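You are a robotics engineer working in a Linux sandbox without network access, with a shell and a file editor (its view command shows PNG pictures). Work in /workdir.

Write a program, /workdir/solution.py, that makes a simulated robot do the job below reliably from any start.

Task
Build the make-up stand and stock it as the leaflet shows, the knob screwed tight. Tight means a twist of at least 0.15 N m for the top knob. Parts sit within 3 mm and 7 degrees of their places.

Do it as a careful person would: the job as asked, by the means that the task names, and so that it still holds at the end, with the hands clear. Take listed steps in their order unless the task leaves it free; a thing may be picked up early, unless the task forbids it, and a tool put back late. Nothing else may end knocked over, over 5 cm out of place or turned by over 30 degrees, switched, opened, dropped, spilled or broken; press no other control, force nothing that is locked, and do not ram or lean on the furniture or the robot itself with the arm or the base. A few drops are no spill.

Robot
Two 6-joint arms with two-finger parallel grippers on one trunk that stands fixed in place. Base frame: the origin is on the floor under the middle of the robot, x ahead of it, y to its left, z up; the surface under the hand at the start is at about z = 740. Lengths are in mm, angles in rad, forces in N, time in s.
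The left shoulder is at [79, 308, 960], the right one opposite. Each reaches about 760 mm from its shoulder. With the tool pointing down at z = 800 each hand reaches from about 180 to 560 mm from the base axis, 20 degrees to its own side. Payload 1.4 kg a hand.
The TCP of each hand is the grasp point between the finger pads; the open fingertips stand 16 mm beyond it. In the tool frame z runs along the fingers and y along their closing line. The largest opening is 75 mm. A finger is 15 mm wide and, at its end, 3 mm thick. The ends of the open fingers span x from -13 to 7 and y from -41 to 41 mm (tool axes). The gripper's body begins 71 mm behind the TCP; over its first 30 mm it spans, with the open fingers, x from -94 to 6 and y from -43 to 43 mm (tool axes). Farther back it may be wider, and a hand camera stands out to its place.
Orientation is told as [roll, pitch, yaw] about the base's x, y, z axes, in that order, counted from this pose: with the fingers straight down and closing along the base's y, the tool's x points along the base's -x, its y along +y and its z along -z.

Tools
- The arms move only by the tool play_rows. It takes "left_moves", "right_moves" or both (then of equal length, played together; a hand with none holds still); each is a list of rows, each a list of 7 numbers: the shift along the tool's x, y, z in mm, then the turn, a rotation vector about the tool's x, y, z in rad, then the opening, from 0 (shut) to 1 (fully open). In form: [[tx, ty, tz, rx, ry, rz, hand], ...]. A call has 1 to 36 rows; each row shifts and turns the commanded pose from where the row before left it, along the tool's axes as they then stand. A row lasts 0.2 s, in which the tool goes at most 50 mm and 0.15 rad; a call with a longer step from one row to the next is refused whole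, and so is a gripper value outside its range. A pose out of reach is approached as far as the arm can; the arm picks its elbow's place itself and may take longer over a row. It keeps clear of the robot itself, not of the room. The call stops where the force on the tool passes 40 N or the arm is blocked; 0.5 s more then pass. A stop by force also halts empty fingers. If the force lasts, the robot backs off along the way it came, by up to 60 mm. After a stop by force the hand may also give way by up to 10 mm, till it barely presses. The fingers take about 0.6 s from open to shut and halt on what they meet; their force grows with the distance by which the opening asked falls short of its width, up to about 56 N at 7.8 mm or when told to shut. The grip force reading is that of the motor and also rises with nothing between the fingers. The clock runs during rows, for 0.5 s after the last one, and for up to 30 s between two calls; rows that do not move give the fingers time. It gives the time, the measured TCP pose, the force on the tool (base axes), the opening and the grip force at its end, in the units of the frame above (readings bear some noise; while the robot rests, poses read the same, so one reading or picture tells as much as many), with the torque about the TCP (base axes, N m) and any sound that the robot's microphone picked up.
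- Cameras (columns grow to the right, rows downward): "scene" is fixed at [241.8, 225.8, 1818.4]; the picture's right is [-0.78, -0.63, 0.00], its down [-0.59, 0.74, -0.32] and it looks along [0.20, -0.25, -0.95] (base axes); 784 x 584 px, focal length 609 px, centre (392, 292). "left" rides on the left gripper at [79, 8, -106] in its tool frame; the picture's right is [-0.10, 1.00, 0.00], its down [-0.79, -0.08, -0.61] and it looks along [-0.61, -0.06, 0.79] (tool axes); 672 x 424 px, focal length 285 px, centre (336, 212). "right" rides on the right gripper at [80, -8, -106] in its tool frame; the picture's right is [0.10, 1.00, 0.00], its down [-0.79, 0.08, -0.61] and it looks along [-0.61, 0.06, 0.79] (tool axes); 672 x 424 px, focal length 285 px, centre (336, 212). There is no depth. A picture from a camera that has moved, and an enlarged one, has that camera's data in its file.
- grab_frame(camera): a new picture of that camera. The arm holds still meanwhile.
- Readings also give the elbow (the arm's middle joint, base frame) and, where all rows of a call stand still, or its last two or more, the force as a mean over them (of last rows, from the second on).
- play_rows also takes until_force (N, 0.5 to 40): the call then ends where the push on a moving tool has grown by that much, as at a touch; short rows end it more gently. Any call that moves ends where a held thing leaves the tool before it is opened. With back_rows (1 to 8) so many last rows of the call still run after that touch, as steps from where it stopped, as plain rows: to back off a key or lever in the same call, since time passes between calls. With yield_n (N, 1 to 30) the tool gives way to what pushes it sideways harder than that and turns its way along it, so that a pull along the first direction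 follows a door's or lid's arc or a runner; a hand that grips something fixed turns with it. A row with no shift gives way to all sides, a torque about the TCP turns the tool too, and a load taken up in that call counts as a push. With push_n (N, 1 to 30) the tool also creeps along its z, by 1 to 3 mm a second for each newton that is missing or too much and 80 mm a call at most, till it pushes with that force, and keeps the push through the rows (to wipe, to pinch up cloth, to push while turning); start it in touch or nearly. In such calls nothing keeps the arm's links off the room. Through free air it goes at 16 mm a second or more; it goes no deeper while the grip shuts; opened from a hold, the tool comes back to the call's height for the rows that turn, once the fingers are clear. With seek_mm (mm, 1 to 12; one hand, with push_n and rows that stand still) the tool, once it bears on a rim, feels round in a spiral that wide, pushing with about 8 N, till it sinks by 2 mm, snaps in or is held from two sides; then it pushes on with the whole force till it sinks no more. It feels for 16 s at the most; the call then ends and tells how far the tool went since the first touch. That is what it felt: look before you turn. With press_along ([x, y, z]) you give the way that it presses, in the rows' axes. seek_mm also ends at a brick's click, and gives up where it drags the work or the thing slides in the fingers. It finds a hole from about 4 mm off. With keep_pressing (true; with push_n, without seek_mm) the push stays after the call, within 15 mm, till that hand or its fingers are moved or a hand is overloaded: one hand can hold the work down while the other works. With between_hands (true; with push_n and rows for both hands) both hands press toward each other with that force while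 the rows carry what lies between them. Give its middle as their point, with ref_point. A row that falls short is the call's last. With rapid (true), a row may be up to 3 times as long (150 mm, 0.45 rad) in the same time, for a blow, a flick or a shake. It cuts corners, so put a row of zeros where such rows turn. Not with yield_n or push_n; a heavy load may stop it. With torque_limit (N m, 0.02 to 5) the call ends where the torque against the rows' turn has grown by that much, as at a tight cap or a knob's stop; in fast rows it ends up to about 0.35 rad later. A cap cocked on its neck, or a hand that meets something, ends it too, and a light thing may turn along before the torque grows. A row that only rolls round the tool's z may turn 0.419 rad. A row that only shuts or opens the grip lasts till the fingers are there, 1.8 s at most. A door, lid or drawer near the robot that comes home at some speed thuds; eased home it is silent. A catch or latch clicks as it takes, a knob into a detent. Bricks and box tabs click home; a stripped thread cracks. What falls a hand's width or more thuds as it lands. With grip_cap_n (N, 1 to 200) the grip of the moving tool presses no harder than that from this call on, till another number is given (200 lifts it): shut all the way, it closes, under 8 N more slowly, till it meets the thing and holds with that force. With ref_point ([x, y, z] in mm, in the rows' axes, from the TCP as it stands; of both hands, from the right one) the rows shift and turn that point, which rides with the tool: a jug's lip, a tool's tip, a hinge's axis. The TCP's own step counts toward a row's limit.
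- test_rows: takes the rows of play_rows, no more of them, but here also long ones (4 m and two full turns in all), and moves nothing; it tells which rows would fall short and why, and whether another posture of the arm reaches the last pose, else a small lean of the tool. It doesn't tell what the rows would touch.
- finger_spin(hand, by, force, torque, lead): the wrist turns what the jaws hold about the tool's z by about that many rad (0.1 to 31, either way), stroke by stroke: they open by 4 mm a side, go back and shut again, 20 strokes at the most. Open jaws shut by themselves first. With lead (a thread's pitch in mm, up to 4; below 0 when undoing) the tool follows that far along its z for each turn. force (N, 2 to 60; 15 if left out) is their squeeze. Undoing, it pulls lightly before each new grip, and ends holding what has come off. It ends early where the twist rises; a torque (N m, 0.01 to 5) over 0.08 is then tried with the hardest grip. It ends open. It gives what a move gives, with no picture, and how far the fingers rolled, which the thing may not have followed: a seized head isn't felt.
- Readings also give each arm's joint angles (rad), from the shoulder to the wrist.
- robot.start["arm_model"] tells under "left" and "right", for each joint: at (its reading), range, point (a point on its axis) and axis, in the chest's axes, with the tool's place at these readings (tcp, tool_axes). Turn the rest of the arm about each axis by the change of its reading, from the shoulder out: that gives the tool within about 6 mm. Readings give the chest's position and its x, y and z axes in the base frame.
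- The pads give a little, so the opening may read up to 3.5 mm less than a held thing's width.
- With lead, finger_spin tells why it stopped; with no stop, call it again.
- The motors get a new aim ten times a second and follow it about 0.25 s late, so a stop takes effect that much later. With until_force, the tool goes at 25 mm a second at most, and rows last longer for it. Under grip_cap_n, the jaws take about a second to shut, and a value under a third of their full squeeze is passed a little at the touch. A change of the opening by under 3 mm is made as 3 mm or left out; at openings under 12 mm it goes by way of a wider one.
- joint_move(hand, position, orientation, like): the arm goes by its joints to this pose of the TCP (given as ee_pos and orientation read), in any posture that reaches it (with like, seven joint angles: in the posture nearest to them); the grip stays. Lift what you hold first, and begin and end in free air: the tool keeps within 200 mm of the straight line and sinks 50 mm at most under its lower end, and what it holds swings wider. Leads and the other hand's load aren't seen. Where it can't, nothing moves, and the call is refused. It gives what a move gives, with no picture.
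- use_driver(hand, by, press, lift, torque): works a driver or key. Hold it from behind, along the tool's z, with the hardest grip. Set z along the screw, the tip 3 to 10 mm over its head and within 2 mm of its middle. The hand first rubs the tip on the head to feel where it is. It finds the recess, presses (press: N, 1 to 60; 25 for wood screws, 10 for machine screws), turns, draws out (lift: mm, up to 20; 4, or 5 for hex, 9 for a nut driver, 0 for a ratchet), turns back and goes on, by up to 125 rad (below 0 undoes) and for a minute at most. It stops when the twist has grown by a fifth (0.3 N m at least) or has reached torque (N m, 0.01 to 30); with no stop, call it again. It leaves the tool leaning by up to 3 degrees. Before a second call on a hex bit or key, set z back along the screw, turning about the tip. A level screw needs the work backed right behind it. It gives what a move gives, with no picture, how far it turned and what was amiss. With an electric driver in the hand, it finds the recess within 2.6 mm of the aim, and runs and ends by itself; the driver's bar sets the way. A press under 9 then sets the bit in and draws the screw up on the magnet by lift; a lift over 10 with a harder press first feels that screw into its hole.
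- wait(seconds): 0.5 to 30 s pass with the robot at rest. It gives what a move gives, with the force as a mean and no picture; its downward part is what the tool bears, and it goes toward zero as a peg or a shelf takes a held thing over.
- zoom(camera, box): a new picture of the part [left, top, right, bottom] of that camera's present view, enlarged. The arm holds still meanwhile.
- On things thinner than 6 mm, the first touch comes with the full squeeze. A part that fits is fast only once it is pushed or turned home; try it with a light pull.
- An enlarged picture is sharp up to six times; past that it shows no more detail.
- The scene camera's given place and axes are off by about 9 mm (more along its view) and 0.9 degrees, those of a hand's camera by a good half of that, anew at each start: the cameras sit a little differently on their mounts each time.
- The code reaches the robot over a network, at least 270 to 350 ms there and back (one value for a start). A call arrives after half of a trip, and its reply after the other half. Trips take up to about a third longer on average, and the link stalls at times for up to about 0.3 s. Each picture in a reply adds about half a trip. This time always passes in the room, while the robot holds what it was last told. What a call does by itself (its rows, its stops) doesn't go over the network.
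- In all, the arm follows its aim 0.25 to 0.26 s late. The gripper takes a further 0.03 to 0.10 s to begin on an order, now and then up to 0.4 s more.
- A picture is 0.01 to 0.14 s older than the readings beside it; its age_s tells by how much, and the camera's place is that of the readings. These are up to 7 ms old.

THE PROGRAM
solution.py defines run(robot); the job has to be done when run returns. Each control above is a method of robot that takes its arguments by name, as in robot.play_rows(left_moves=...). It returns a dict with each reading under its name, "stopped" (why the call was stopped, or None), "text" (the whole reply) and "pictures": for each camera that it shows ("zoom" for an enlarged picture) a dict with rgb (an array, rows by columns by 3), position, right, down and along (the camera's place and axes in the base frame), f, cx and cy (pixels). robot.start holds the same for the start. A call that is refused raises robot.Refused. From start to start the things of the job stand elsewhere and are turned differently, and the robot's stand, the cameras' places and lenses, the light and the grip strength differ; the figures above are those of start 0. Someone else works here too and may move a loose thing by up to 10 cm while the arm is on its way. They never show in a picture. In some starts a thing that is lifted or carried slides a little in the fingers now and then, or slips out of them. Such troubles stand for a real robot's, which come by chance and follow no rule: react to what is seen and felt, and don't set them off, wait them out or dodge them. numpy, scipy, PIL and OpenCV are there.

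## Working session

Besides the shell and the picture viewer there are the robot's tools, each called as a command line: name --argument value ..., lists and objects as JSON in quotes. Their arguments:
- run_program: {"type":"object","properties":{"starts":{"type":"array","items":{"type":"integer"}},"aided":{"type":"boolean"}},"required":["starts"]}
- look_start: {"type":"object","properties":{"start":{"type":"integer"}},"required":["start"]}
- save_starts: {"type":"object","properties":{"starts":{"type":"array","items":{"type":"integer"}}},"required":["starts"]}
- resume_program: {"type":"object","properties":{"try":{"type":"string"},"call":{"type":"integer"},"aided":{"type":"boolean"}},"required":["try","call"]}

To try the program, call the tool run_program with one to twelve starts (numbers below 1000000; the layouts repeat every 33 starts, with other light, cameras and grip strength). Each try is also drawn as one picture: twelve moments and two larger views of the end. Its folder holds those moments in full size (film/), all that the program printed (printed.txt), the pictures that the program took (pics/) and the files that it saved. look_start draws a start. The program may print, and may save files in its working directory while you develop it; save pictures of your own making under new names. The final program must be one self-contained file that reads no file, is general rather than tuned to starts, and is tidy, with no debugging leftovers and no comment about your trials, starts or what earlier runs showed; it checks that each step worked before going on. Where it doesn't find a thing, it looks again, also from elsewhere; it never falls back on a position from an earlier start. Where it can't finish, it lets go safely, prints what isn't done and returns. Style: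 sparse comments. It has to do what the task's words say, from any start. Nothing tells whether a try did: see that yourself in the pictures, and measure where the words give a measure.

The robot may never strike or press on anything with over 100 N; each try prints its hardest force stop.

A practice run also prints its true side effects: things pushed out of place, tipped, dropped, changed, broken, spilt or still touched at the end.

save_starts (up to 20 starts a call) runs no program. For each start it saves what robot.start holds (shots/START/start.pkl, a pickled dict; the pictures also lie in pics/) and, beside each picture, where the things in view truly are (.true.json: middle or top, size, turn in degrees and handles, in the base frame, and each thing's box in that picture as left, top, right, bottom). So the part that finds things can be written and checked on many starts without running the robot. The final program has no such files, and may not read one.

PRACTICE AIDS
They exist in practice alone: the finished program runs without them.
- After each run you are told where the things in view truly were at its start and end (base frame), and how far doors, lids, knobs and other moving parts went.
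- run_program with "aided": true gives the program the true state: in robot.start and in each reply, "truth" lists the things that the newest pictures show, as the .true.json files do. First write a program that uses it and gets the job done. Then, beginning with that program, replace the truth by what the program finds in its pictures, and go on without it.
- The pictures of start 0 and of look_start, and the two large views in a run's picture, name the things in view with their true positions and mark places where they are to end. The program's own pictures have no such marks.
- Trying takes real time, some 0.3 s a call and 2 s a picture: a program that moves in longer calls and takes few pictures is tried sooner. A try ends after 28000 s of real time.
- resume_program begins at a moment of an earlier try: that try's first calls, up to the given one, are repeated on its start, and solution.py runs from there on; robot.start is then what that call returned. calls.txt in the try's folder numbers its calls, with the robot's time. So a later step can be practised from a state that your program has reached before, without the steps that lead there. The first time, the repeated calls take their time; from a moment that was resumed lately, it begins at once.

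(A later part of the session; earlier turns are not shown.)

```bash
cd /workdir; sed -n 326,348p src/job.py; cat src/shapes.py; cat src/arm.py
```

```text
        """Looks at a part of the table for whatever is missing."""
        world = self.world
        if not self.overlook(name, np.asarray(point, float), height):
            return False
        view = world.picture(name)
        world.look(view)
        dropped = [t for t in world.things if t.lost and t.kind in STAINS]
        world.discover([(view, (230, -620), (830, 620))], [k for k in COUNTS if k in ("large tier", "small tier") or k not in [t.kind for t in dropped]])
        for thing, places in [(t, world.clues(view, t, np.r_[t.middle()[:2], TABLE + 15])) for t in dropped if t.lost]:
            for place in places[:2]:
                if thing.lost and all(norm(place - p) > 40 for kind, p in self.examined if kind == thing.kind):
                    self.examined.append((thing.kind, place))
                    self.examine(thing, place)
        return True

    def examine(self, thing, place):
        """Looks closely from several sides to tell how a lost thing lies."""
        world, sights, best = self.world, [], []
        for name in sorted(SIDE, key=lambda name: -SIDE[name] * place[1]):
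            for side in (0, 0.8, -0.8):
                if len(sights) < 3 and any(self.overlook(name, place, height, 75, side) for height in (190, 250)):
                    world.look(world.picture(name))
                    view = world.picture(name, place + CUBE * (thing.size() + 12))
from vis import *

TABLE = 740.0
QUARTER = np.pi / 2


def large_tier(detail=True):
    s = Shape(period=QUARTER if detail else None)
    s.tube(88, 0, 4)
    s.cup(88, 20, 84)
    if not detail:
        return s
    s.rough = large_tier(False)
    s.box((0, 0, 10), (13, 13, 10))
    s.square(12.8, 20.3)
    s.square(6.4, 20.3, -1)
    for k in range(4):
        R = rz(k * QUARTER)
        s.cup(23.1, 9, 20.15, (R @ rz(np.pi / 4) @ (56, 0, 0))[:2])
        for a, b in ((13, 26.2), (67.7, 84)):
            for side in (-1, 1):
                s.box(R @ ((a + b) / 2, side * 4.7, 9), ((b - a) / 2, 1.8, 9), R)
                s.line(R @ (a, side * 6.6, 20.4), R @ (b, side * 6.6, 20.4), R[:, 1] * side, 4)
                s.line(R @ (a, side * 2.9, 17.9), R @ (b, side * 2.9, 17.9), -R[:, 1] * side, 4)
    return s


def small_tier(detail=True):
    s = Shape(period=QUARTER if detail else None)
    s.tube(73, 0, 4)
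    s.circle(73, 4)
    if not detail:
        return s
    s.rough = small_tier(False)
    s.box((0, 0, 13), (14, 14, 13))
    s.square(13.9, 26)
    s.square(6.3, 26, -1)
    for k in range(8):
        r, bore = (14.3, 11.0) if k % 2 else (17.85, 14.5)
        s.cup(r, 17.5, bore, (rz(k * np.pi / 4) @ (53, 0, 0))[:2])
    return s


def base(detail=True):
    s = Shape("light", 0, QUARTER if detail else None, soft=0.6)
    s.drum(65, 0, 12, foot=1, head=1, n=3)
    s.ink("gold")
    s.drum(3.9, 118, 132, head=1, n=6)
    s.patch("gold", 6, 25, 110)
    if detail:
        s.rough = base(False)
        s.block(np.array((0, 0, 65)), (5.8, 5.8, 53), 0.5, 3)
    else:
        s.drum(7, 12, 118, n=40)
    return s


def jar():
    s = Shape("red", soft=1)
    s.drum(19.3, 0, 24.3, foot=2)
    s.circle(19.6, 24.3, UP)
    s.ink("light")
    s.drum(19.55, 24.3, 38, head=2, n=5)
    s.circle(18.9, 37.6, n=20)
    s.patch("white", 15, 38)
    s.patch("pink", 19.3, 6, 20)
    return s


def varnish():
    s = Shape("red", soft=1)
    s.drum(13.3, 0, 34, foot=2, head=3)
    s.circle(8.3, 35.4, UP)
    s.ink("light", 0)
    s.drum(8.2, 34, 68, head=1, n=7)
    s.patch("white", 5, 68)
    s.patch("red", 13.3, 18, 31)
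    s.patch("red", 11.5, 34.5)
    return s


def lipstick():
    s = Shape("light", -1, soft=1)
    s.drum(10.05, 0, 72, foot=1, head=1.5, n=18)
    s.ink("gold")
    s.circle(10.2, 23.1, -UP)
    s.circle(10.2, 28.9, UP)
    s.patch("navy", 10, 36, 66)
    s.patch("navy", 7, 72)
    return s


def knob():
    s = Shape("gold", soft=1)
    s.drum(10.7, 0, 17, foot=0.5, n=6)
    s.drum(14.2, 17, 30, head=2.5, n=6)
    s.patch("gold", 14.2, 19, 27)
    s.patch("gold", 10, 30)
    return s


def panel():
    s = Shape("green", period=np.pi, soft=0.6)
    s.block(38 * UP, (34.55, 2.4, 38), 1)
    return s


@lru_cache
def edge_on(x, z, ends_only=False):
    """A panel seen from the corner at the signs x and z. Only its short edges tell its length; the nearest one shines."""
    s = panel()
    s.corners = s.corners[(np.abs(s.corners[:, 4]) < 0.5) & (not ends_only)]
    s.ink("mint")
    for a, b in ((x, -z), (-x, z)):
        s.line((34.55 * a, -2, 38 + 38 * b), (34.55 * a, 2, 38 + 38 * b), (a, 0, 0), 10, b * UP, 1)
    s.ink("light", -1)
    s.line((34.55 * x, -2, 38 + 37.45 * z), (34.55 * x, 2, 38 + 37.45 * z), z * UP, 11)
    return s


RACK_SLOTS = [pose(None, (0, 38 * (k - 1.5), 8)) for k in range(4)]


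@lru_cache
def rack(full=()):
    s = Shape("gold", period=np.pi, soft=0.6)
    s.block(4 * UP, (29.8, 70, 4), 0.5)
    for slot in RACK_SLOTS:
        s.ink("light", 0)
        for side in (-1, 1):
            s.box(slot[:3, 3] + (0, side * 6.1, 3), (30, 2.7, 11))
            for y, out in ((3.4, -1), (8.8, 1)):
                s.line(*apply(slot, [(-30, side * y, 14), (30, side * y, 14)]), (0, side * out, 0), 6)
    s.ink("green")
    for k in full:
        s.block(RACK_SLOTS[k][:3, 3] + 38 * UP, (34.55, 2.4, 38), 1, foot=False)
    return s


def leaflet():
    s = Shape("light", 1, 2 * np.pi)
    R = ry(0.455)
    s.box(R @ (10, 0, 152), (10, 208, 156), R)
    s.line((0, -270, 0), (0, 270, 0), -R[:, 2], 40)
    s.ink("light", 0)
    for side in (-1, 1):
        s.line(R @ (0, side * 204, -30), R @ (0, side * 204, 330), (0, side, 0), 25)
    return s


SHAPES = {"large tier": large_tier(), "small tier": small_tier(), "base": base(), "jar": jar(), "varnish": varnish(),
          "lipstick": lipstick(), "knob": knob(), "panel": panel(), "rack": rack(), "leaflet": leaflet()}

# One finger, along the tool's z: thickness, and x of the back edge. The front edge stays near x = 7.
FINGER_Z = np.array([-66, -50, -40, -30, -22, -15, -8, 0, 7, 13, 16.0])
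FINGER_THICK = np.array([26, 20.56, 16.54, 12.47, 9.21, 6.36, 5.08, 3.75, 2.55, 1.6, 1.5])
FINGER_BACK = np.array([-94, -64, -51, -42.4, -36, -30.4, -24.8, -18.45, -12.3, -7, -4.0])


def finger_outline(gap):
    s = Shape("light", -1)
    for side in (-1, 1):
        front = np.c_[7.2 - 0.012 * FINGER_Z, side * (gap / 2 + FINGER_THICK), FINGER_Z][1:-1]
        back = np.c_[FINGER_BACK, side * (gap / 2 + np.maximum(-FINGER_Z, 0) / 26), FINGER_Z][3:-1]
        for pts, out in ((front, (0, side, 0)), (back, (-1, 0, 0))):
            for a, b in zip(pts, pts[1:]):
                s.line(a, b, out, 4)
        s.line((4.6, side * (gap / 2 + 0.3), 16), (4.6, side * (gap / 2 + 1.3), 16), UP, 6)
    return s


def finger_hulls(gap):
    """Convex pieces of the gripper as its own camera sees it."""
    hulls = [np.array([(x, y, z) for x in (8, -90) for y in (-45, 45) for z in (-58, -100)], float)]
    for side in (-1, 1):
        for part in (slice(0, 6), slice(5, 11)):
            z, t, back = FINGER_Z[part], FINGER_THICK[part], FINGER_BACK[part]
            front = np.where(z > 14, 4.6, 7.5)
            hulls.append(np.vstack([np.c_[x, side * (gap / 2 + y), z] for x, y in ((front, 0 * t), (front, t), (back, 0 * t))]))
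    return hulls


@lru_cache(64)
def gripper_balls(gap):
    """Rows of place and radius that fill the fingers, the gripper's body and its camera."""
    z = np.r_[16, 13, 10, 7, 4:-31:-4, -34:-67:-6]
    thick, back = np.interp(z, FINGER_Z, FINGER_THICK), np.interp(z, FINGER_Z, FINGER_BACK)
    rows = []
    for zk, t, b in zip(z, thick, back):
        for x in np.linspace(b, 7 if zk < 14 else 4.6, 3 if zk > 0 else 5):
            rows += [(x, side * (gap / 2 + y), zk, 0) for side in (-1, 1) for y in ((t,) if t < 3 else (0, t))]
    rows += [(x, side * (gap / 2 + y), -57, 4) for x in (-92, -80, -68) for y in (4, 18) for side in (-1, 1)]
    rows += [(x, y, zk, 14) for x in np.linspace(-82, -6, 5) for y in np.linspace(-40, 40, 5) for zk in (-76, -95)]
    rows += [(x, y, -118, 9) for x in range(10, 75, 12) for y in (-6, 6)]
    rows += [(*p, 5) for p in apply(pose(ry(-0.66), (87, 0, -115)), np.mgrid[-1:2, -1:2, -1:2].reshape(3, -1).T * (8, 16, 8))]
    return np.array(rows, float)


# For each link, rows of place and radius.
LINK_BALLS = {1: [(0, 0, z, 52) for z in np.linspace(-20, UPPER, 7)],
              2: [(x, 0, min(x, 60), 44) for x in np.linspace(0, 245, 8)],
              3: [(20, 0, 20, 40), (74, 0, 55, 40), (74, 0, 0, 40)],
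              5: [(30, 0, 0, 38), (60, 0, 0, 42)]}


def link_balls(frames):
    return (np.concatenate([apply(frames[k], np.array(b)[:, :3]) for k, b in LINK_BALLS.items()], -2),
            np.array([row[3] for b in LINK_BALLS.values() for row in b], float))
from contextlib import suppress

from plan import *

WRIST_FRICTION = 0.7 * DEG


class Trouble(Exception):
    pass


class Arm:
    """Moves one arm by rows; poses given to it are where the fingers are truly to be."""

    def __init__(self, world, name):
        self.world, self.robot, self.name, self.hand = world, world.robot, name, world.hands[name]
        self.told, self.synced, self.grasp = self.hand.read, False, None
        self.gap, self.lead, self.push, self.twist = 75.0, np.zeros(6), 0.0, 0.0

    def pose(self):
        return self.hand.tool.pose()

    def reading(self, T):
        """What the joints read when the fingers truly stand at T."""
        joints = self.hand.joints
        q = solve(self.name, T @ inv(self.hand.tool.within(joints)[0]))[0]
        return 2 * q - joints.true(q)

    def command(self, T):
        q = np.clip(self.reading(T) + self.lead, LOW + 0.005, HIGH - 0.005)
        q[2] = max(q[2], CRANK + 0.06)
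        return forward(self.name, q)[-1]

    def lag(self):
        return solve(self.name, self.told)[0] - self.hand.joints.q

    def trim(self, share=1.0):
        """Makes up from now on for what the joints lag behind their command."""
        if self.push > 13:
            raise Trouble("something is in the way")
        self.lead = self.lead + share * (np.clip(self.lag(), -0.07, 0.07) - self.lead)

    def sync(self):
        """After a stop the commanded pose is known only roughly; this sets it anew."""
        if not self.synced or self.gap and np.abs(self.lag()).max() > 2.2 * DEG:
            T = self.command(self.pose())
            yaw, pitch, roll = Rot.from_matrix(T[:3, :3] @ DOWN).as_euler("ZYX")
            like = np.insert(self.hand.joints.q, 2, 0).tolist()
            try:
                self.world.note(self.robot.joint_move(hand=self.name, position=T[:3, 3].tolist(), orientation=[roll, pitch, yaw], like=like))
                self.told, self.synced = T, True
            except self.robot.Refused:
                pass

    def play(self, steps):
        for k in range(0, len(steps), 36):
            rows = np.c_[steps[k:k + 36], np.full(len(steps[k:k + 36]), self.gap / 75)]
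            try:
                reply = self.robot.play_rows(**{self.name + "_moves": rows.tolist()})
            except self.robot.Refused as refusal:
                raise Trouble(str(refusal))
            self.world.note(reply)
            self.push, self.twist = reply[self.name + "_ft_force"][2], reply[self.name + "_ft_torque"][2]
            for row in rows:
                self.told = nudge(self.told, row[:6])
            halted = reply["stopped"] or "would meet" in reply["text"] and "the robot is in its own way"
            if halted or "out of reach" in reply["text"]:
                self.told, self.synced = self.hand.read, False
            if halted:
                raise Trouble(halted)

    def slide(self, *targets, pace=10.0, still=0):
        """Goes straight from target to target, by at most pace mm a row."""
        poses = [self.told]
        for T in targets:
            A, B = poses[-1], self.command(T)
            n = int(travel(np.array([A, B]))[0] / pace) + 1
            poses += list(nudge(A, np.outer(np.arange(1, n + 1) / n, offset(A, B))))
        poses = np.array(poses + poses[-1:] * still)
        self.play(offset(poses[:-1], poses[1:]))

    def withdraw(self, T, pace):
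        """Goes back the way it came; the wrist sticks most, so it gets a head start."""
        self.lead[3] = WRIST_FRICTION * np.clip((self.reading(T)[3] - self.hand.joints.q[3]) / (2 * DEG), -1, 1)
        self.slide(self.pose(), T, pace=pace)

    def follow(self, way, clear):
        """Goes through postures, slowly where there is little room and toward the end."""
        steps = travel(forward(self.name, way)[-1]) + 1e-6
        left = np.cumsum(steps[::-1])[::-1]
        ticks = np.r_[0, np.cumsum(steps / np.clip(np.minimum(clear[1:] + 6, 14 + left / 3), 10, 42))]
        at = np.linspace(0, ticks[-1], int(ticks[-1]) + 2)[1:]
        self.slide(*forward(self.name, np.array([np.interp(at, ticks, q) for q in way.T]).T)[-1], pace=47, still=1)

    def grip(self, gap):
        self.gap = float(np.clip(gap, 0, 75))
        self.play(np.zeros((1, 6)))
```

```bash
cd /workdir; cat src/world.py
```

```text
from shapes import *

STATES = 240
RACKED = np.array([2, 0.4, 0.2, 0.02, 0.002, 0.01])
IN_PLANE = np.array([3, 0, 3, 0, 0.09, 0])
PLAY = np.array([0.12, 0.035, 0.035, 0.035, 0.035, 0.035]) * DEG
WOBBLE = np.array([0.7, 0.7, 0.7, 0.003, 0.003, 0.003])


class Filter:
    """A Kalman filter over the errors of the arms, the cameras and the things."""

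    def __init__(self):
        self.P = np.zeros((STATES, STATES))
        self.members, self.used = [], 0

    def claim(self, member, sigma):
        member.filter, member.at = self, slice(self.used, self.used + len(sigma))
        self.members.append(member)
        self.used += len(sigma)
        self.fade(member.at, 0, sigma)

    def fade(self, at, keep, sigma):
        self.P[at] *= keep
        self.P[:, at] *= keep
        self.P[at, at] += np.diag((1 - keep ** 2) * np.square(sigma))

    def spread(self, J):
        return J @ self.P @ J.T

    def learn(self, J, pull, shrink):
        K = self.P @ J.T
        self.P -= K @ shrink @ K.T
        self.P = (self.P + self.P.T) / 2
        for member in self.members:
            member.correct((K @ pull)[member.at])


class Frame:
    """An uncertain pose in a parent frame, or in the room."""

    def __init__(self, kalman, parent, T, sigma):
        self.parent, self.T = parent, T
        kalman.claim(self, sigma)

    def pose(self):
        return self.parent.pose() @ self.T if self.parent else self.T

    def rates(self):
        J = adjoint(inv(self.T)) @ self.parent.rates() if self.parent else np.zeros((6, STATES))
        J[:, self.at] += np.eye(6)
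        return J

    def correct(self, x):
        self.T = nudge(self.T, x)

    def within(self, other):
        """The pose in another frame, and how it depends on the filter's state."""
        if other is None:
            return self.pose(), self.rates()
        T = inv(other.pose()) @ self.pose()
        return T, self.rates() - adjoint(inv(T)) @ other.rates()

    def attach(self, parent):
        F = np.eye(STATES)
        self.T, F[self.at] = self.within(parent)
        self.parent, self.filter.P = parent, self.filter.spread(F)

    def reset(self, parent, T, sigma):
        self.parent, self.T = parent, T
        self.filter.fade(self.at, 0, sigma)

    def loosen(self, sigma, axes=np.eye(4)):
        A = adjoint(axes)
        self.filter.P[self.at, self.at] += A * np.square(sigma) @ A.T

    def constrain(self, other, T, sigma):
        """Takes it as known that this frame lies at T in the other, in whose axes sigma counts."""
        (now, J), A = self.within(other), adjoint(pose(T[:3, :3].T))
        W = np.linalg.inv(self.filter.spread(J) + A * np.square(sigma) @ A.T)
        self.filter.learn(J, W @ offset(now, T), W)

    def root(self):
        return self.parent.root() if isinstance(self.parent, Thing) else self

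    def rides(self, other):
        return self is other or isinstance(self.parent, Frame) and self.parent.rides(other)


class Joints:
    """The end of an arm as it truly stands: the joint readings with their offsets, sag and play."""

    def __init__(self, kalman, hand, q):
        self.hand, self.q, self.x = hand, q, np.zeros(15)
        kalman.claim(self, np.r_[np.array([1.5, 2, 2, 2, 2, 2, 0.6, 0.6, 0.6]) * DEG, PLAY])

    def basis(self, q):
        frames = forward(self.hand, q)
        weight = (frames[4][:3, 3] + frames[6][:3, 3]) / 2
        levers = [(weight - T[:3, 3]) @ frames[0][:3, 0] / 400 for T in frames[1:4]]
        return np.hstack([np.eye(6), np.eye(6)[:, 1:4] * levers, np.eye(6)])

    def true(self, q=None):
        q = self.q if q is None else q
        return q + self.basis(q) @ self.x

    def pose(self):
        return forward(self.hand, self.true())[-1]

    def rates(self):
        J = np.zeros((6, STATES))
        J[:, self.at] = offset(self.pose(), forward(self.hand, self.true() + 1e-5 * np.eye(6))[-1]).T / 1e-5 @ self.basis(self.q)
        return J

    def correct(self, x):
        self.x = self.x + x


class Hand:
    """What is known of one arm, its fingers and its camera."""

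    def __init__(self, kalman, name, start):
        self.name, self.filter, self.read = name, kalman, read_pose(start, name)
        self.gap = start[name + "_finger_gap"]
        self.joints = Joints(kalman, name, solve(name, self.read)[0])
        flange = Frame(kalman, self.joints, pose(), [1.5] * 3 + [0.005] * 3)
        self.tool = Frame(kalman, flange, pose(), WOBBLE)
        view = View(start["pictures"][name])
        self.mount = inv(self.read) @ view.T
        self.eye = Frame(kalman, self.tool, inv(self.find_fingers(view)), [0.3] * 3 + [0.002] * 3)

    def find_fingers(self, view):
        shape, given = finger_outline(self.gap), inv(self.mount)
        shifts = np.mgrid[-12:13:4, -12:13:4, -18:19:3].reshape(3, -1).T
        start = search(view, shape, given @ pose(None, shifts), 4)[0][1]
        found = fit(view, shape, start, given, np.diag([36, 36, 36, 6e-5, 6e-5, 6e-5]), reaches=(6, 5, 4, 3, 2, 2))
        return found.T if found.quality > 0.6 else given

    def moved_to(self, read):
        way = norm(offset(self.read, read) * (1, 1, 1, 150, 150, 150))
        if way > 0.25:
            self.read, self.joints.q = read, solve(self.name, read)[0]
            keep = np.exp(-way / 2)
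            self.joints.x[9:] *= keep
            self.filter.fade(slice(self.joints.at.stop - 6, self.joints.at.stop), keep, PLAY)
            keep = np.exp(-way / 200)
            self.tool.T = nudge(pose(), keep * offset(pose(), self.tool.T))
            self.filter.fade(self.tool.at, keep, WOBBLE)

    def balls(self):
        pts, radii = link_balls(forward(self.name, self.joints.true()))
        grip = gripper_balls(self.gap)
        return np.vstack([pts, apply(self.tool.pose(), grip[:, :3])]), np.r_[radii, grip[:, 3]]


class Thing(Frame):
    def __init__(self, kalman, kind, parent, T, sigma):
        super().__init__(kalman, parent, T, sigma)
        self.kind, self.shape = kind, SHAPES[kind]
        self.seat, self.lost, self.missed = None, False, 0

    def middle(self):
        return apply(self.pose(), UP * self.shape.bounds[1] / 2)

    def size(self):
        return np.hypot(self.shape.bounds[0], self.shape.bounds[1] / 2)

    def astray(self):
        """Whether it has come to rest otherwise than upright on the table or in a holder."""
        return not self.parent and (self.kind == "panel" or tilt(self.T) > 0.1 or self.T[2, 3] > TABLE + 4)

    def footprint(self):
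        return self.middle()[:2], self.size() if self.astray() else self.shape.bounds[0]


COUNTS = {"leaflet": 1, "large tier": 1, "rack": 1, "small tier": 1, "base": 1, "lipstick": 4, "varnish": 4, "jar": 4, "knob": 1,
          "panel": 4}
TURNS = {"leaflet": np.arange(-24, 25, 4) * DEG, "rack": np.arange(0, 180, 9) * DEG}
# The colour that gives a fallen thing away, and how high up on it the middle of that colour lies.
STAINS = {"jar": ("pink", 12), "varnish": ("red", 17), "lipstick": ("navy", 36), "knob": ("gold", 17), "panel": ("green", 38),
          "large tier": (None, 10), "small tier": (None, 10)}


@lru_cache
def attitudes(kind):
    """The turns, some 15 degrees apart, in which a thing may come to rest."""
    steepest = 45 if "tier" in kind else 90 if kind == "panel" else 180
    return np.array([rz(yaw) @ ry(slope) @ rz(spin) for slope in np.arange(0, steepest + 1, 15) * DEG
                     for yaw in np.linspace(0, 2 * np.pi, max(round(24 * np.sin(slope)), 1), endpoint=False)
                     for spin in np.arange(12 if kind == "panel" else 1) * 15 * DEG])


class World:
    """Finds the things in pictures and keeps track of them."""

    def __init__(self, robot):
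        self.robot, self.filter, self.things = robot, Filter(), []
        self.hands = {name: Hand(self.filter, name, robot.start) for name in SIDE}
        self.eyes = {name: hand.eye for name, hand in self.hands.items()}
        self.eyes["scene"] = Frame(self.filter, None, View(robot.start["pictures"]["scene"]).T, [6, 6, 10] + [0.012] * 3)
        self.lenses = {name: View(robot.start["pictures"][name]) for name in self.eyes}

    def all(self, kind):
        return [t for t in self.things if t.kind == kind]

    def one(self, kind):
        return self.all(kind)[0]

    def note(self, reply):
        for name, hand in self.hands.items():
            hand.moved_to(read_pose(reply, name))
            hand.gap = reply[name + "_finger_gap"]

    def picture(self, camera, around=None):
        """Takes a picture; around gives points that an enlarged one has to hold."""
        lens = self.lenses[camera]
        if around is None:
            return self.view(camera, self.robot.grab_frame(camera=camera)["pictures"][camera])
        uv = np.clip(lens.project(apply(inv(self.eyes[camera].pose()), around)), 0, (lens.w, lens.h))
        full = np.array([lens.w, lens.h]) / 2
        half = full * np.clip((np.ptp(uv, axis=0) / 2 / full).max(), 0.17, 1)
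        if half[0] > 0.9 * full[0]:
            return self.picture(camera)
        centre = np.clip((uv.min(0) + uv.max(0)) / 2, half, 2 * full - half)
        box = [int(v) for v in (*(centre - half), *(centre + half))]
        return self.view(camera, self.robot.zoom(camera=camera, box=box)["pictures"]["zoom"])

    def view(self, camera, pic):
        view = View(pic, self.lenses[camera].white)
        view.eye = self.eyes[camera]
        if view.f > 1.2 * self.lenses[camera].f:
            view.grey = self.lenses[camera].grey
        if camera in self.hands:
            hand = self.hands[camera]
            hand.moved_to(view.T @ inv(hand.mount))
            for hull in finger_hulls(hand.gap):
                view.cover(apply(inv(hand.eye.T), hull), 0.8)
        for name, hand in self.hands.items():
            if name != camera:
                pts, radii = hand.balls()
                view.blot(apply(inv(view.eye.pose()), pts), radii + 8)
        return view

    def figure(self, thing):
        """The shape by which a thing is known, and the things that make it up."""
        if thing.kind != "rack":
            return thing.shape, [thing]
        return rack(self.racked()), [t for t in self.things if t.rides(thing)]

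    def racked(self):
        """The slots of the rack that hold a panel."""
        return tuple(sorted(round(t.T[1, 3] / 38 + 1.5) for t in self.all("panel") if t.parent in self.all("rack")))

    def screens(self, camera, T, size, skip):
        """What may hide a thing at T (camera axes)."""
        V, found = inv(camera), []
        for t in self.things:
            p, q = apply(V, t.middle()), T[:3, 3]
            along = np.clip(p @ q / (q @ q), 0, 1)
            if t not in skip and not t.lost and norm(p - along * q) < t.size() + 2 * size * along:
                found.append((t.shape, V @ t.pose(), 0.0 if t.shape.bounds[0] > 50 else 1.0))
        return found

    def measure(self, view, thing):
        """Refines a thing's pose from a picture: True if it is there, False if not, None if the picture can't tell."""
        (shape, parts), (T, J) = self.figure(thing), thing.within(view.eye)
        middle, eye = apply(T, UP * shape.bounds[1] / 2), inv(T)[:3, 3]
        if middle[2] < 30:
            return None
        screens = self.screens(view.eye.pose(), T, thing.size(), parts)
        way, dot = middle @ T[:3, :3] / norm(middle), middle[2] / view.f
        floor = np.zeros((6, 6))
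        floor[:3, :3] = np.eye(3) * (0.15 + 0.3 * dot) ** 2 + np.outer(way, way) * (0.003 * norm(middle)) ** 2
        floor[3:, 3:] = np.eye(3) * ((0.15 + 0.2 * dot) / thing.size()) ** 2
        A = adjoint(pose(None, UP * shape.bounds[1] / 2))
        S = self.filter.spread(J) + A @ floor @ A.T
        if not shape.rough and np.trace(S[:3, :3]) - way @ S[:3, :3] @ way > 250:
            return None
        if thing.kind == "panel" and abs(eye[1]) < 22 and abs(eye[0]) > 60 and abs(eye[2] - 38) > 45 and norm(middle) < 230:
            corner, screens = np.sign(eye[::2] - (0, 38)), [(other, U, 1.5) for other, U, _ in screens]
            shape, (found, S) = edge_on(*corner), self.register_edge_on(view, thing, corner, T, S, screens)
        else:
            found = register(view, shape, T, S, screens)
        self.trace(view, thing, shape, T, S, found, screens)
        E, real = shape.outline(eye)
        share = found.count / max((~shape.hides(E[real, :3], eye, -shape.soft)).sum(), 1)
        x = offset(T, found.T)
        if found.count < 15 or share < 0.25 and found.count < 60 and (found.count < 25 or found.quality < 0.8 or norm(x[:3]) > 2):
            return None
        if found.quality < 0.5 or surprise(x, S) > 30 or colour(view, shape, found.T, screens) < 0.3:
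            return False if share > 0.6 else None
        self.filter.learn(J, np.linalg.solve(S, x), np.linalg.solve(np.eye(6) + found.info @ S, found.info))
        return True

    def register_edge_on(self, view, thing, corner, T, S, screens):
        """A panel's top shows between the fingers. It easily slips in its plane, so a wider fit is tried as well."""
        shape, top = edge_on(*corner), pose(None, (38 + 25 * corner[1]) * UP)
        if thing.parent is view.eye.parent:
            view = view.bared(apply(T @ top, CUBE * (44, 1.6, 0) + 13 * corner[1] * UP))
        wide = S + adjoint(top) * IN_PLANE ** 2 @ adjoint(top).T
        ends = fit(view, edge_on(*corner, True), T, T, wide, screens, (11 * view.f / norm(T @ top[:, 3]), 12, 6))
        found, other = register(view, shape, T, S, screens), fit(view, shape, ends.T, T, wide, screens)
        if (other.quality - 0.5) * other.count < (found.quality - 0.5) * found.count + 6:
            return found, S
        thing.loosen(IN_PLANE, top)
        return other, wide

    def trace(self, *args):
        pass

    def look(self, view, things=None):
        """Measures things in a picture, the large ones first; gives those that were seen."""
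        results = {}
        for t in sorted(things or self.things, key=lambda t: (COUNTS.get(t.kind) != 1, -t.shape.bounds[0])):
            if not t.lost and t.kind != "leaflet":
                results[t] = self.measure(view, t)
        for t in [t for t, there in results.items() if there is False]:
            if t.parent:
                results[t] = self.refind(view, t)
            elif any(results.values()):
                results[t] = self.relocate(view, t)
        for t, there in results.items():
            t.missed = 0 if there else t.missed + (there is False)
        return [t for t, there in results.items() if there]

    def refind(self, view, thing):
        """Looks more widely for a thing that is held or belongs to another."""
        there, known = self.measure(view, thing), self.filter.P
        for scale in (1, 3):
            if there is False:
                self.filter.P = known.copy()
                if not isinstance(thing.parent, Thing):
                    thing.loosen(scale * np.array([3, 1, 3, 0.03, 0.12, 0.03]), inv(thing.T))
                elif thing.shape.rough and thing.seat:
                    thing.root().loosen((12 * scale, 12 * scale, 0, 0, 0, 0.3))
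                elif thing.seat is None:
                    thing.loosen(scale * np.array([2, 2, 3, 0.07, 0.07, 0.03]))
                else:
                    break
                there = self.measure(view, thing)
                if not there:
                    self.filter.P, there = known, False
        return there

    def relocate(self, view, thing):
        here = thing.pose()[:2, 3]
        found = [] if thing.astray() else self.candidates([(view, here - 130, here + 130)], thing.kind, thing)
        return bool(found) and self.settle(view, thing, found[0][2])

    def settle(self, view, thing, T, doubt=0.1):
        """Starts afresh with a thing that is seen at T (camera axes), its distance unsure by the share doubt."""
        thing.reset(view.eye, T, np.array([40, 40, 40, 1, 1, 1]) * doubt)
        way = T[:3, 3] @ T[:3, :3] * doubt
        self.filter.P[thing.at, thing.at][:3, :3] += np.outer(way, way)
        thing.attach(None)
        thing.lost = False
        if apply(thing.T, thing.shape.points)[:, 2].min() < TABLE + 5 or doubt > 0.05:
            self.ground(thing)
        return self.measure(view, thing)

    def ground(self, thing):
        """A thing rests on the table; if it nearly stands or lies square on it, it quite does."""
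        for _ in range(3):
            R = thing.T[:3, :3]
            k = np.abs(R[2]).argmax()
            up = R @ (R[2] * (np.eye(3)[k] if thing.shape.period or k == 2 else (1, 1, 0)))
            square = norm(up) > np.cos(8 * DEG) or thing.kind not in STAINS
            R = expm(np.cross(up / norm(up), UP) * square) @ R
            height = 0 if square and R[2, 2] > 0.9 else -(thing.shape.points @ R[2]).min()
            sigma = (1e4, 1e4, 0.2, 0.002, 0.002, 1e2) if square else (1e4, 1e4, 2, 1e2, 1e2, 1e2)
            thing.constrain(None, pose(R, (*thing.T[:2, 3], TABLE + height)), sigma)

    def candidates(self, patches, kind, skip=None):
        """Where pictures, each of a rectangle of the table, show a thing of this kind that is not yet known; best first."""
        shape, parts = self.figure(skip) if skip else (rack((0, 1, 2, 3)) if kind == "rack" else SHAPES[kind], [])
        found = []
        taken = [t.footprint() for t in self.things if t is not skip and not t.lost and t.parent is None and t.kind not in ("leaflet", "rack")]
        for view, low, high in patches:
            camera, tried = view.eye.pose(), []
            for score, T in scan(view, shape.rough or shape, camera, low, high, TABLE, TURNS.get(kind, (0.0,))):
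                if score < 0.2 or len(tried) > 3 + 2 * COUNTS[kind]:
                    break
                if all(norm(T[:2, 3] - p) > r for p, r in tried + taken):
                    tried.append((T[:2, 3], 14))
                    T = inv(camera) @ T
                    screens = self.screens(camera, T, shape.bounds[0], parts)
                    sigma = np.array([3, 3, 3, 0.015, 0.015, 0.33 if shape.period == QUARTER else 0.06])
                    f = register(view, shape, T, np.diag(sigma ** 2), screens)
                    quality, tint = f.quality * f.count / (f.count + 12), colour(view, shape, f.T, screens)
                    self.trace(view, kind, quality, tint, score, f.T)
                    if (quality > 0.44 and tint > 0.55) if COUNTS[kind] > 1 else (quality > 0.6 and tint > 0.45):
                        found.append((quality + score, view, f.T))
        best = []
        for score, view, T in sorted(found, key=lambda f: -f[0]):
            eye, place = view.eye.pose()[:3, 3], apply(view.eye.pose(), T[:3, 3])
            place = (eye + (place - eye) * (TABLE - eye[2]) / (place[2] - eye[2]))[:2]
            if all(norm(place - p) > r + 0.6 * min(shape.bounds[0], 40) for p, r in taken):
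                best.append((score, view, T))
                taken.append((place, shape.bounds[0]))
        return best

    def clues(self, view, thing, near):
        """Places on the table, nearest first, toward which a picture shows a lost thing's colour."""
        camera, tint, places = view.eye.pose(), STAINS[thing.kind][0], []
        if not tint:
            return [near]
        alike = (thing.kind, "leaflet") + ("rack", "base") * (tint == "gold")
        known = [apply(inv(camera) @ t.pose(), t.shape.points) for t in self.things if t.kind in alike and not t.lost]
        for middle, area in view.stains(tint, known):
            ray = camera[:3, :3] @ view.ray(middle)
            far = (camera[2, 3] - near[2]) / max(-ray[2], 0.01)
            place = camera[:3, 3] + far * ray
            if 240 < place[0] < 850 and abs(place[1]) < 650 and 100 < area * (far / view.f) ** 2 < 8 * thing.size() ** 2:
                places.append(place)
        return sorted(places, key=lambda p: norm(p - near))

    def guesses(self, view, thing, place):
        """Poses in which a thing seen toward a place may lie, on the table or on something else."""
        camera, shape, R = view.eye.pose(), thing.shape, attitudes(thing.kind)
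        (tint, height), eye = STAINS[thing.kind], camera[:3, 3]
        ray, under = (place - eye) / (eye[2] - place[2]), (shape.points @ R[:, 2].T).min(0) - height * R[:, 2, 2]
        tops = [(t, apply(t.pose(), t.shape.skin)[:, 2].max()) for t in self.things if not t.lost and 45 < t.size() < 100]
        levels = {round((z - TABLE) / 24) * 24 for t, z in tops
                  if z < eye[2] - 80 and norm((eye + ray * (eye[2] - z) - t.middle())[:2]) < t.size() + thing.size() / 2}
        reach, square, found = (0.45 * thing.size() if tint else 70) * view.f / (eye[2] - TABLE), np.abs(R[:, 2]).max(1) > 0.99, []
        for level in levels | {0}:
            poses = inv(camera) @ pose(R, eye + np.outer(eye[2] - TABLE - level + under, ray)) @ pose(None, -height * UP)
            for some in (poses[square], poses[~square]):
                found += search(view, shape.rough or shape, some, reach, (), max(2.0, reach / 11), 70)[:6]
        return [camera @ T for _, T in sorted(found, key=lambda f: -f[0])[:14]]

    def agreement(self, thing, T, sights):
        """Fits a guess to several pictures in turn, each with its camera; gives a score and the pose."""
        shape, total = thing.shape, 0.0
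        A = adjoint(pose(None, UP * shape.bounds[1] / 2))
        S = A * np.square([5, 5, 5, 0.1, 0.1, 0.33 if shape.period == QUARTER else 0.1]) @ A.T
        for view, camera in sights:
            U, S = inv(camera) @ T, S + A * np.square([0.8, 0.8, 0.8, 0.008, 0.008, 0.008]) @ A.T
            screens = self.screens(camera, U, thing.size(), [thing])
            f = register(view, shape, U, S, screens)
            total += f.quality * f.count / (f.count + 12) + 0.3 * (colour(view, shape, f.T, screens) - 1) - 0.005 * surprise(offset(U, f.T), S)
            T, S = camera @ f.T, np.linalg.inv(np.linalg.inv(S) + f.info)
        pts = apply(T, shape.points)
        low = pts[:, 2].min() - TABLE
        beside = min(t.shape.distance(apply(inv(t.pose()), pts)).min() for t in self.things if not t.lost)
        unsupported = max(abs(min(low, beside)) - 3, 0) / 80 + 0.08 * (beside > 6 and np.abs(T[2, :3]).max() < 0.97)
        return total / len(sights) - unsupported, T

    def lose(self, thing):
        thing.attach(None)
        thing.seat, thing.lost, thing.missed = None, True, 0

    def missing(self):
        return [kind for kind, count in COUNTS.items() if sum(not t.lost for t in self.all(kind)) < count]

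    def discover(self, patches, kinds=COUNTS):
        """Searches pictures for whatever is missing and stands on the table."""
        for kind in (k for k in self.missing() if k in kinds and k != "panel"):
            for _, view, T in self.candidates(patches, kind):
                if kind not in self.missing():
                    break
                lost = [t for t in self.all(kind) if t.lost]
                thing = lost[0] if lost else Thing(self.filter, kind, None, T, np.zeros(6))
                if not lost:
                    self.things.append(thing)
                    if kind == "rack":
                        self.things += [Thing(self.filter, "panel", thing, slot, RACKED) for slot in RACK_SLOTS]
                self.settle(view, thing, T)

    def watch_table(self):
        """Checks with the fixed camera that the loose things are still where they were."""
        loose = [t for t in self.things if t.parent is None and not t.lost and t.kind != "leaflet"]
        self.look(self.picture("scene", np.vstack([t.middle() + CUBE * (t.size() + 30) for t in loose])), loose)

    def scan_table(self):
        """Goes over the table with the fixed camera, strip by strip."""
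        if "leaflet" in self.missing():
            self.discover([(self.picture("scene"), (540, -350), (850, 350))], ["leaflet"])
        patches = []
        for y in (-450, -150, 150, 450):
            view = self.picture("scene", (530, y, TABLE + 40) + CUBE * (290, 200, 40))
            self.look(view)
            patches.append((view, (230, y - 170), (830, y + 170)))
        for thing in self.things:
            if thing.missed > 1 and thing.parent is None:
                self.lose(thing)
        self.discover(patches)
```

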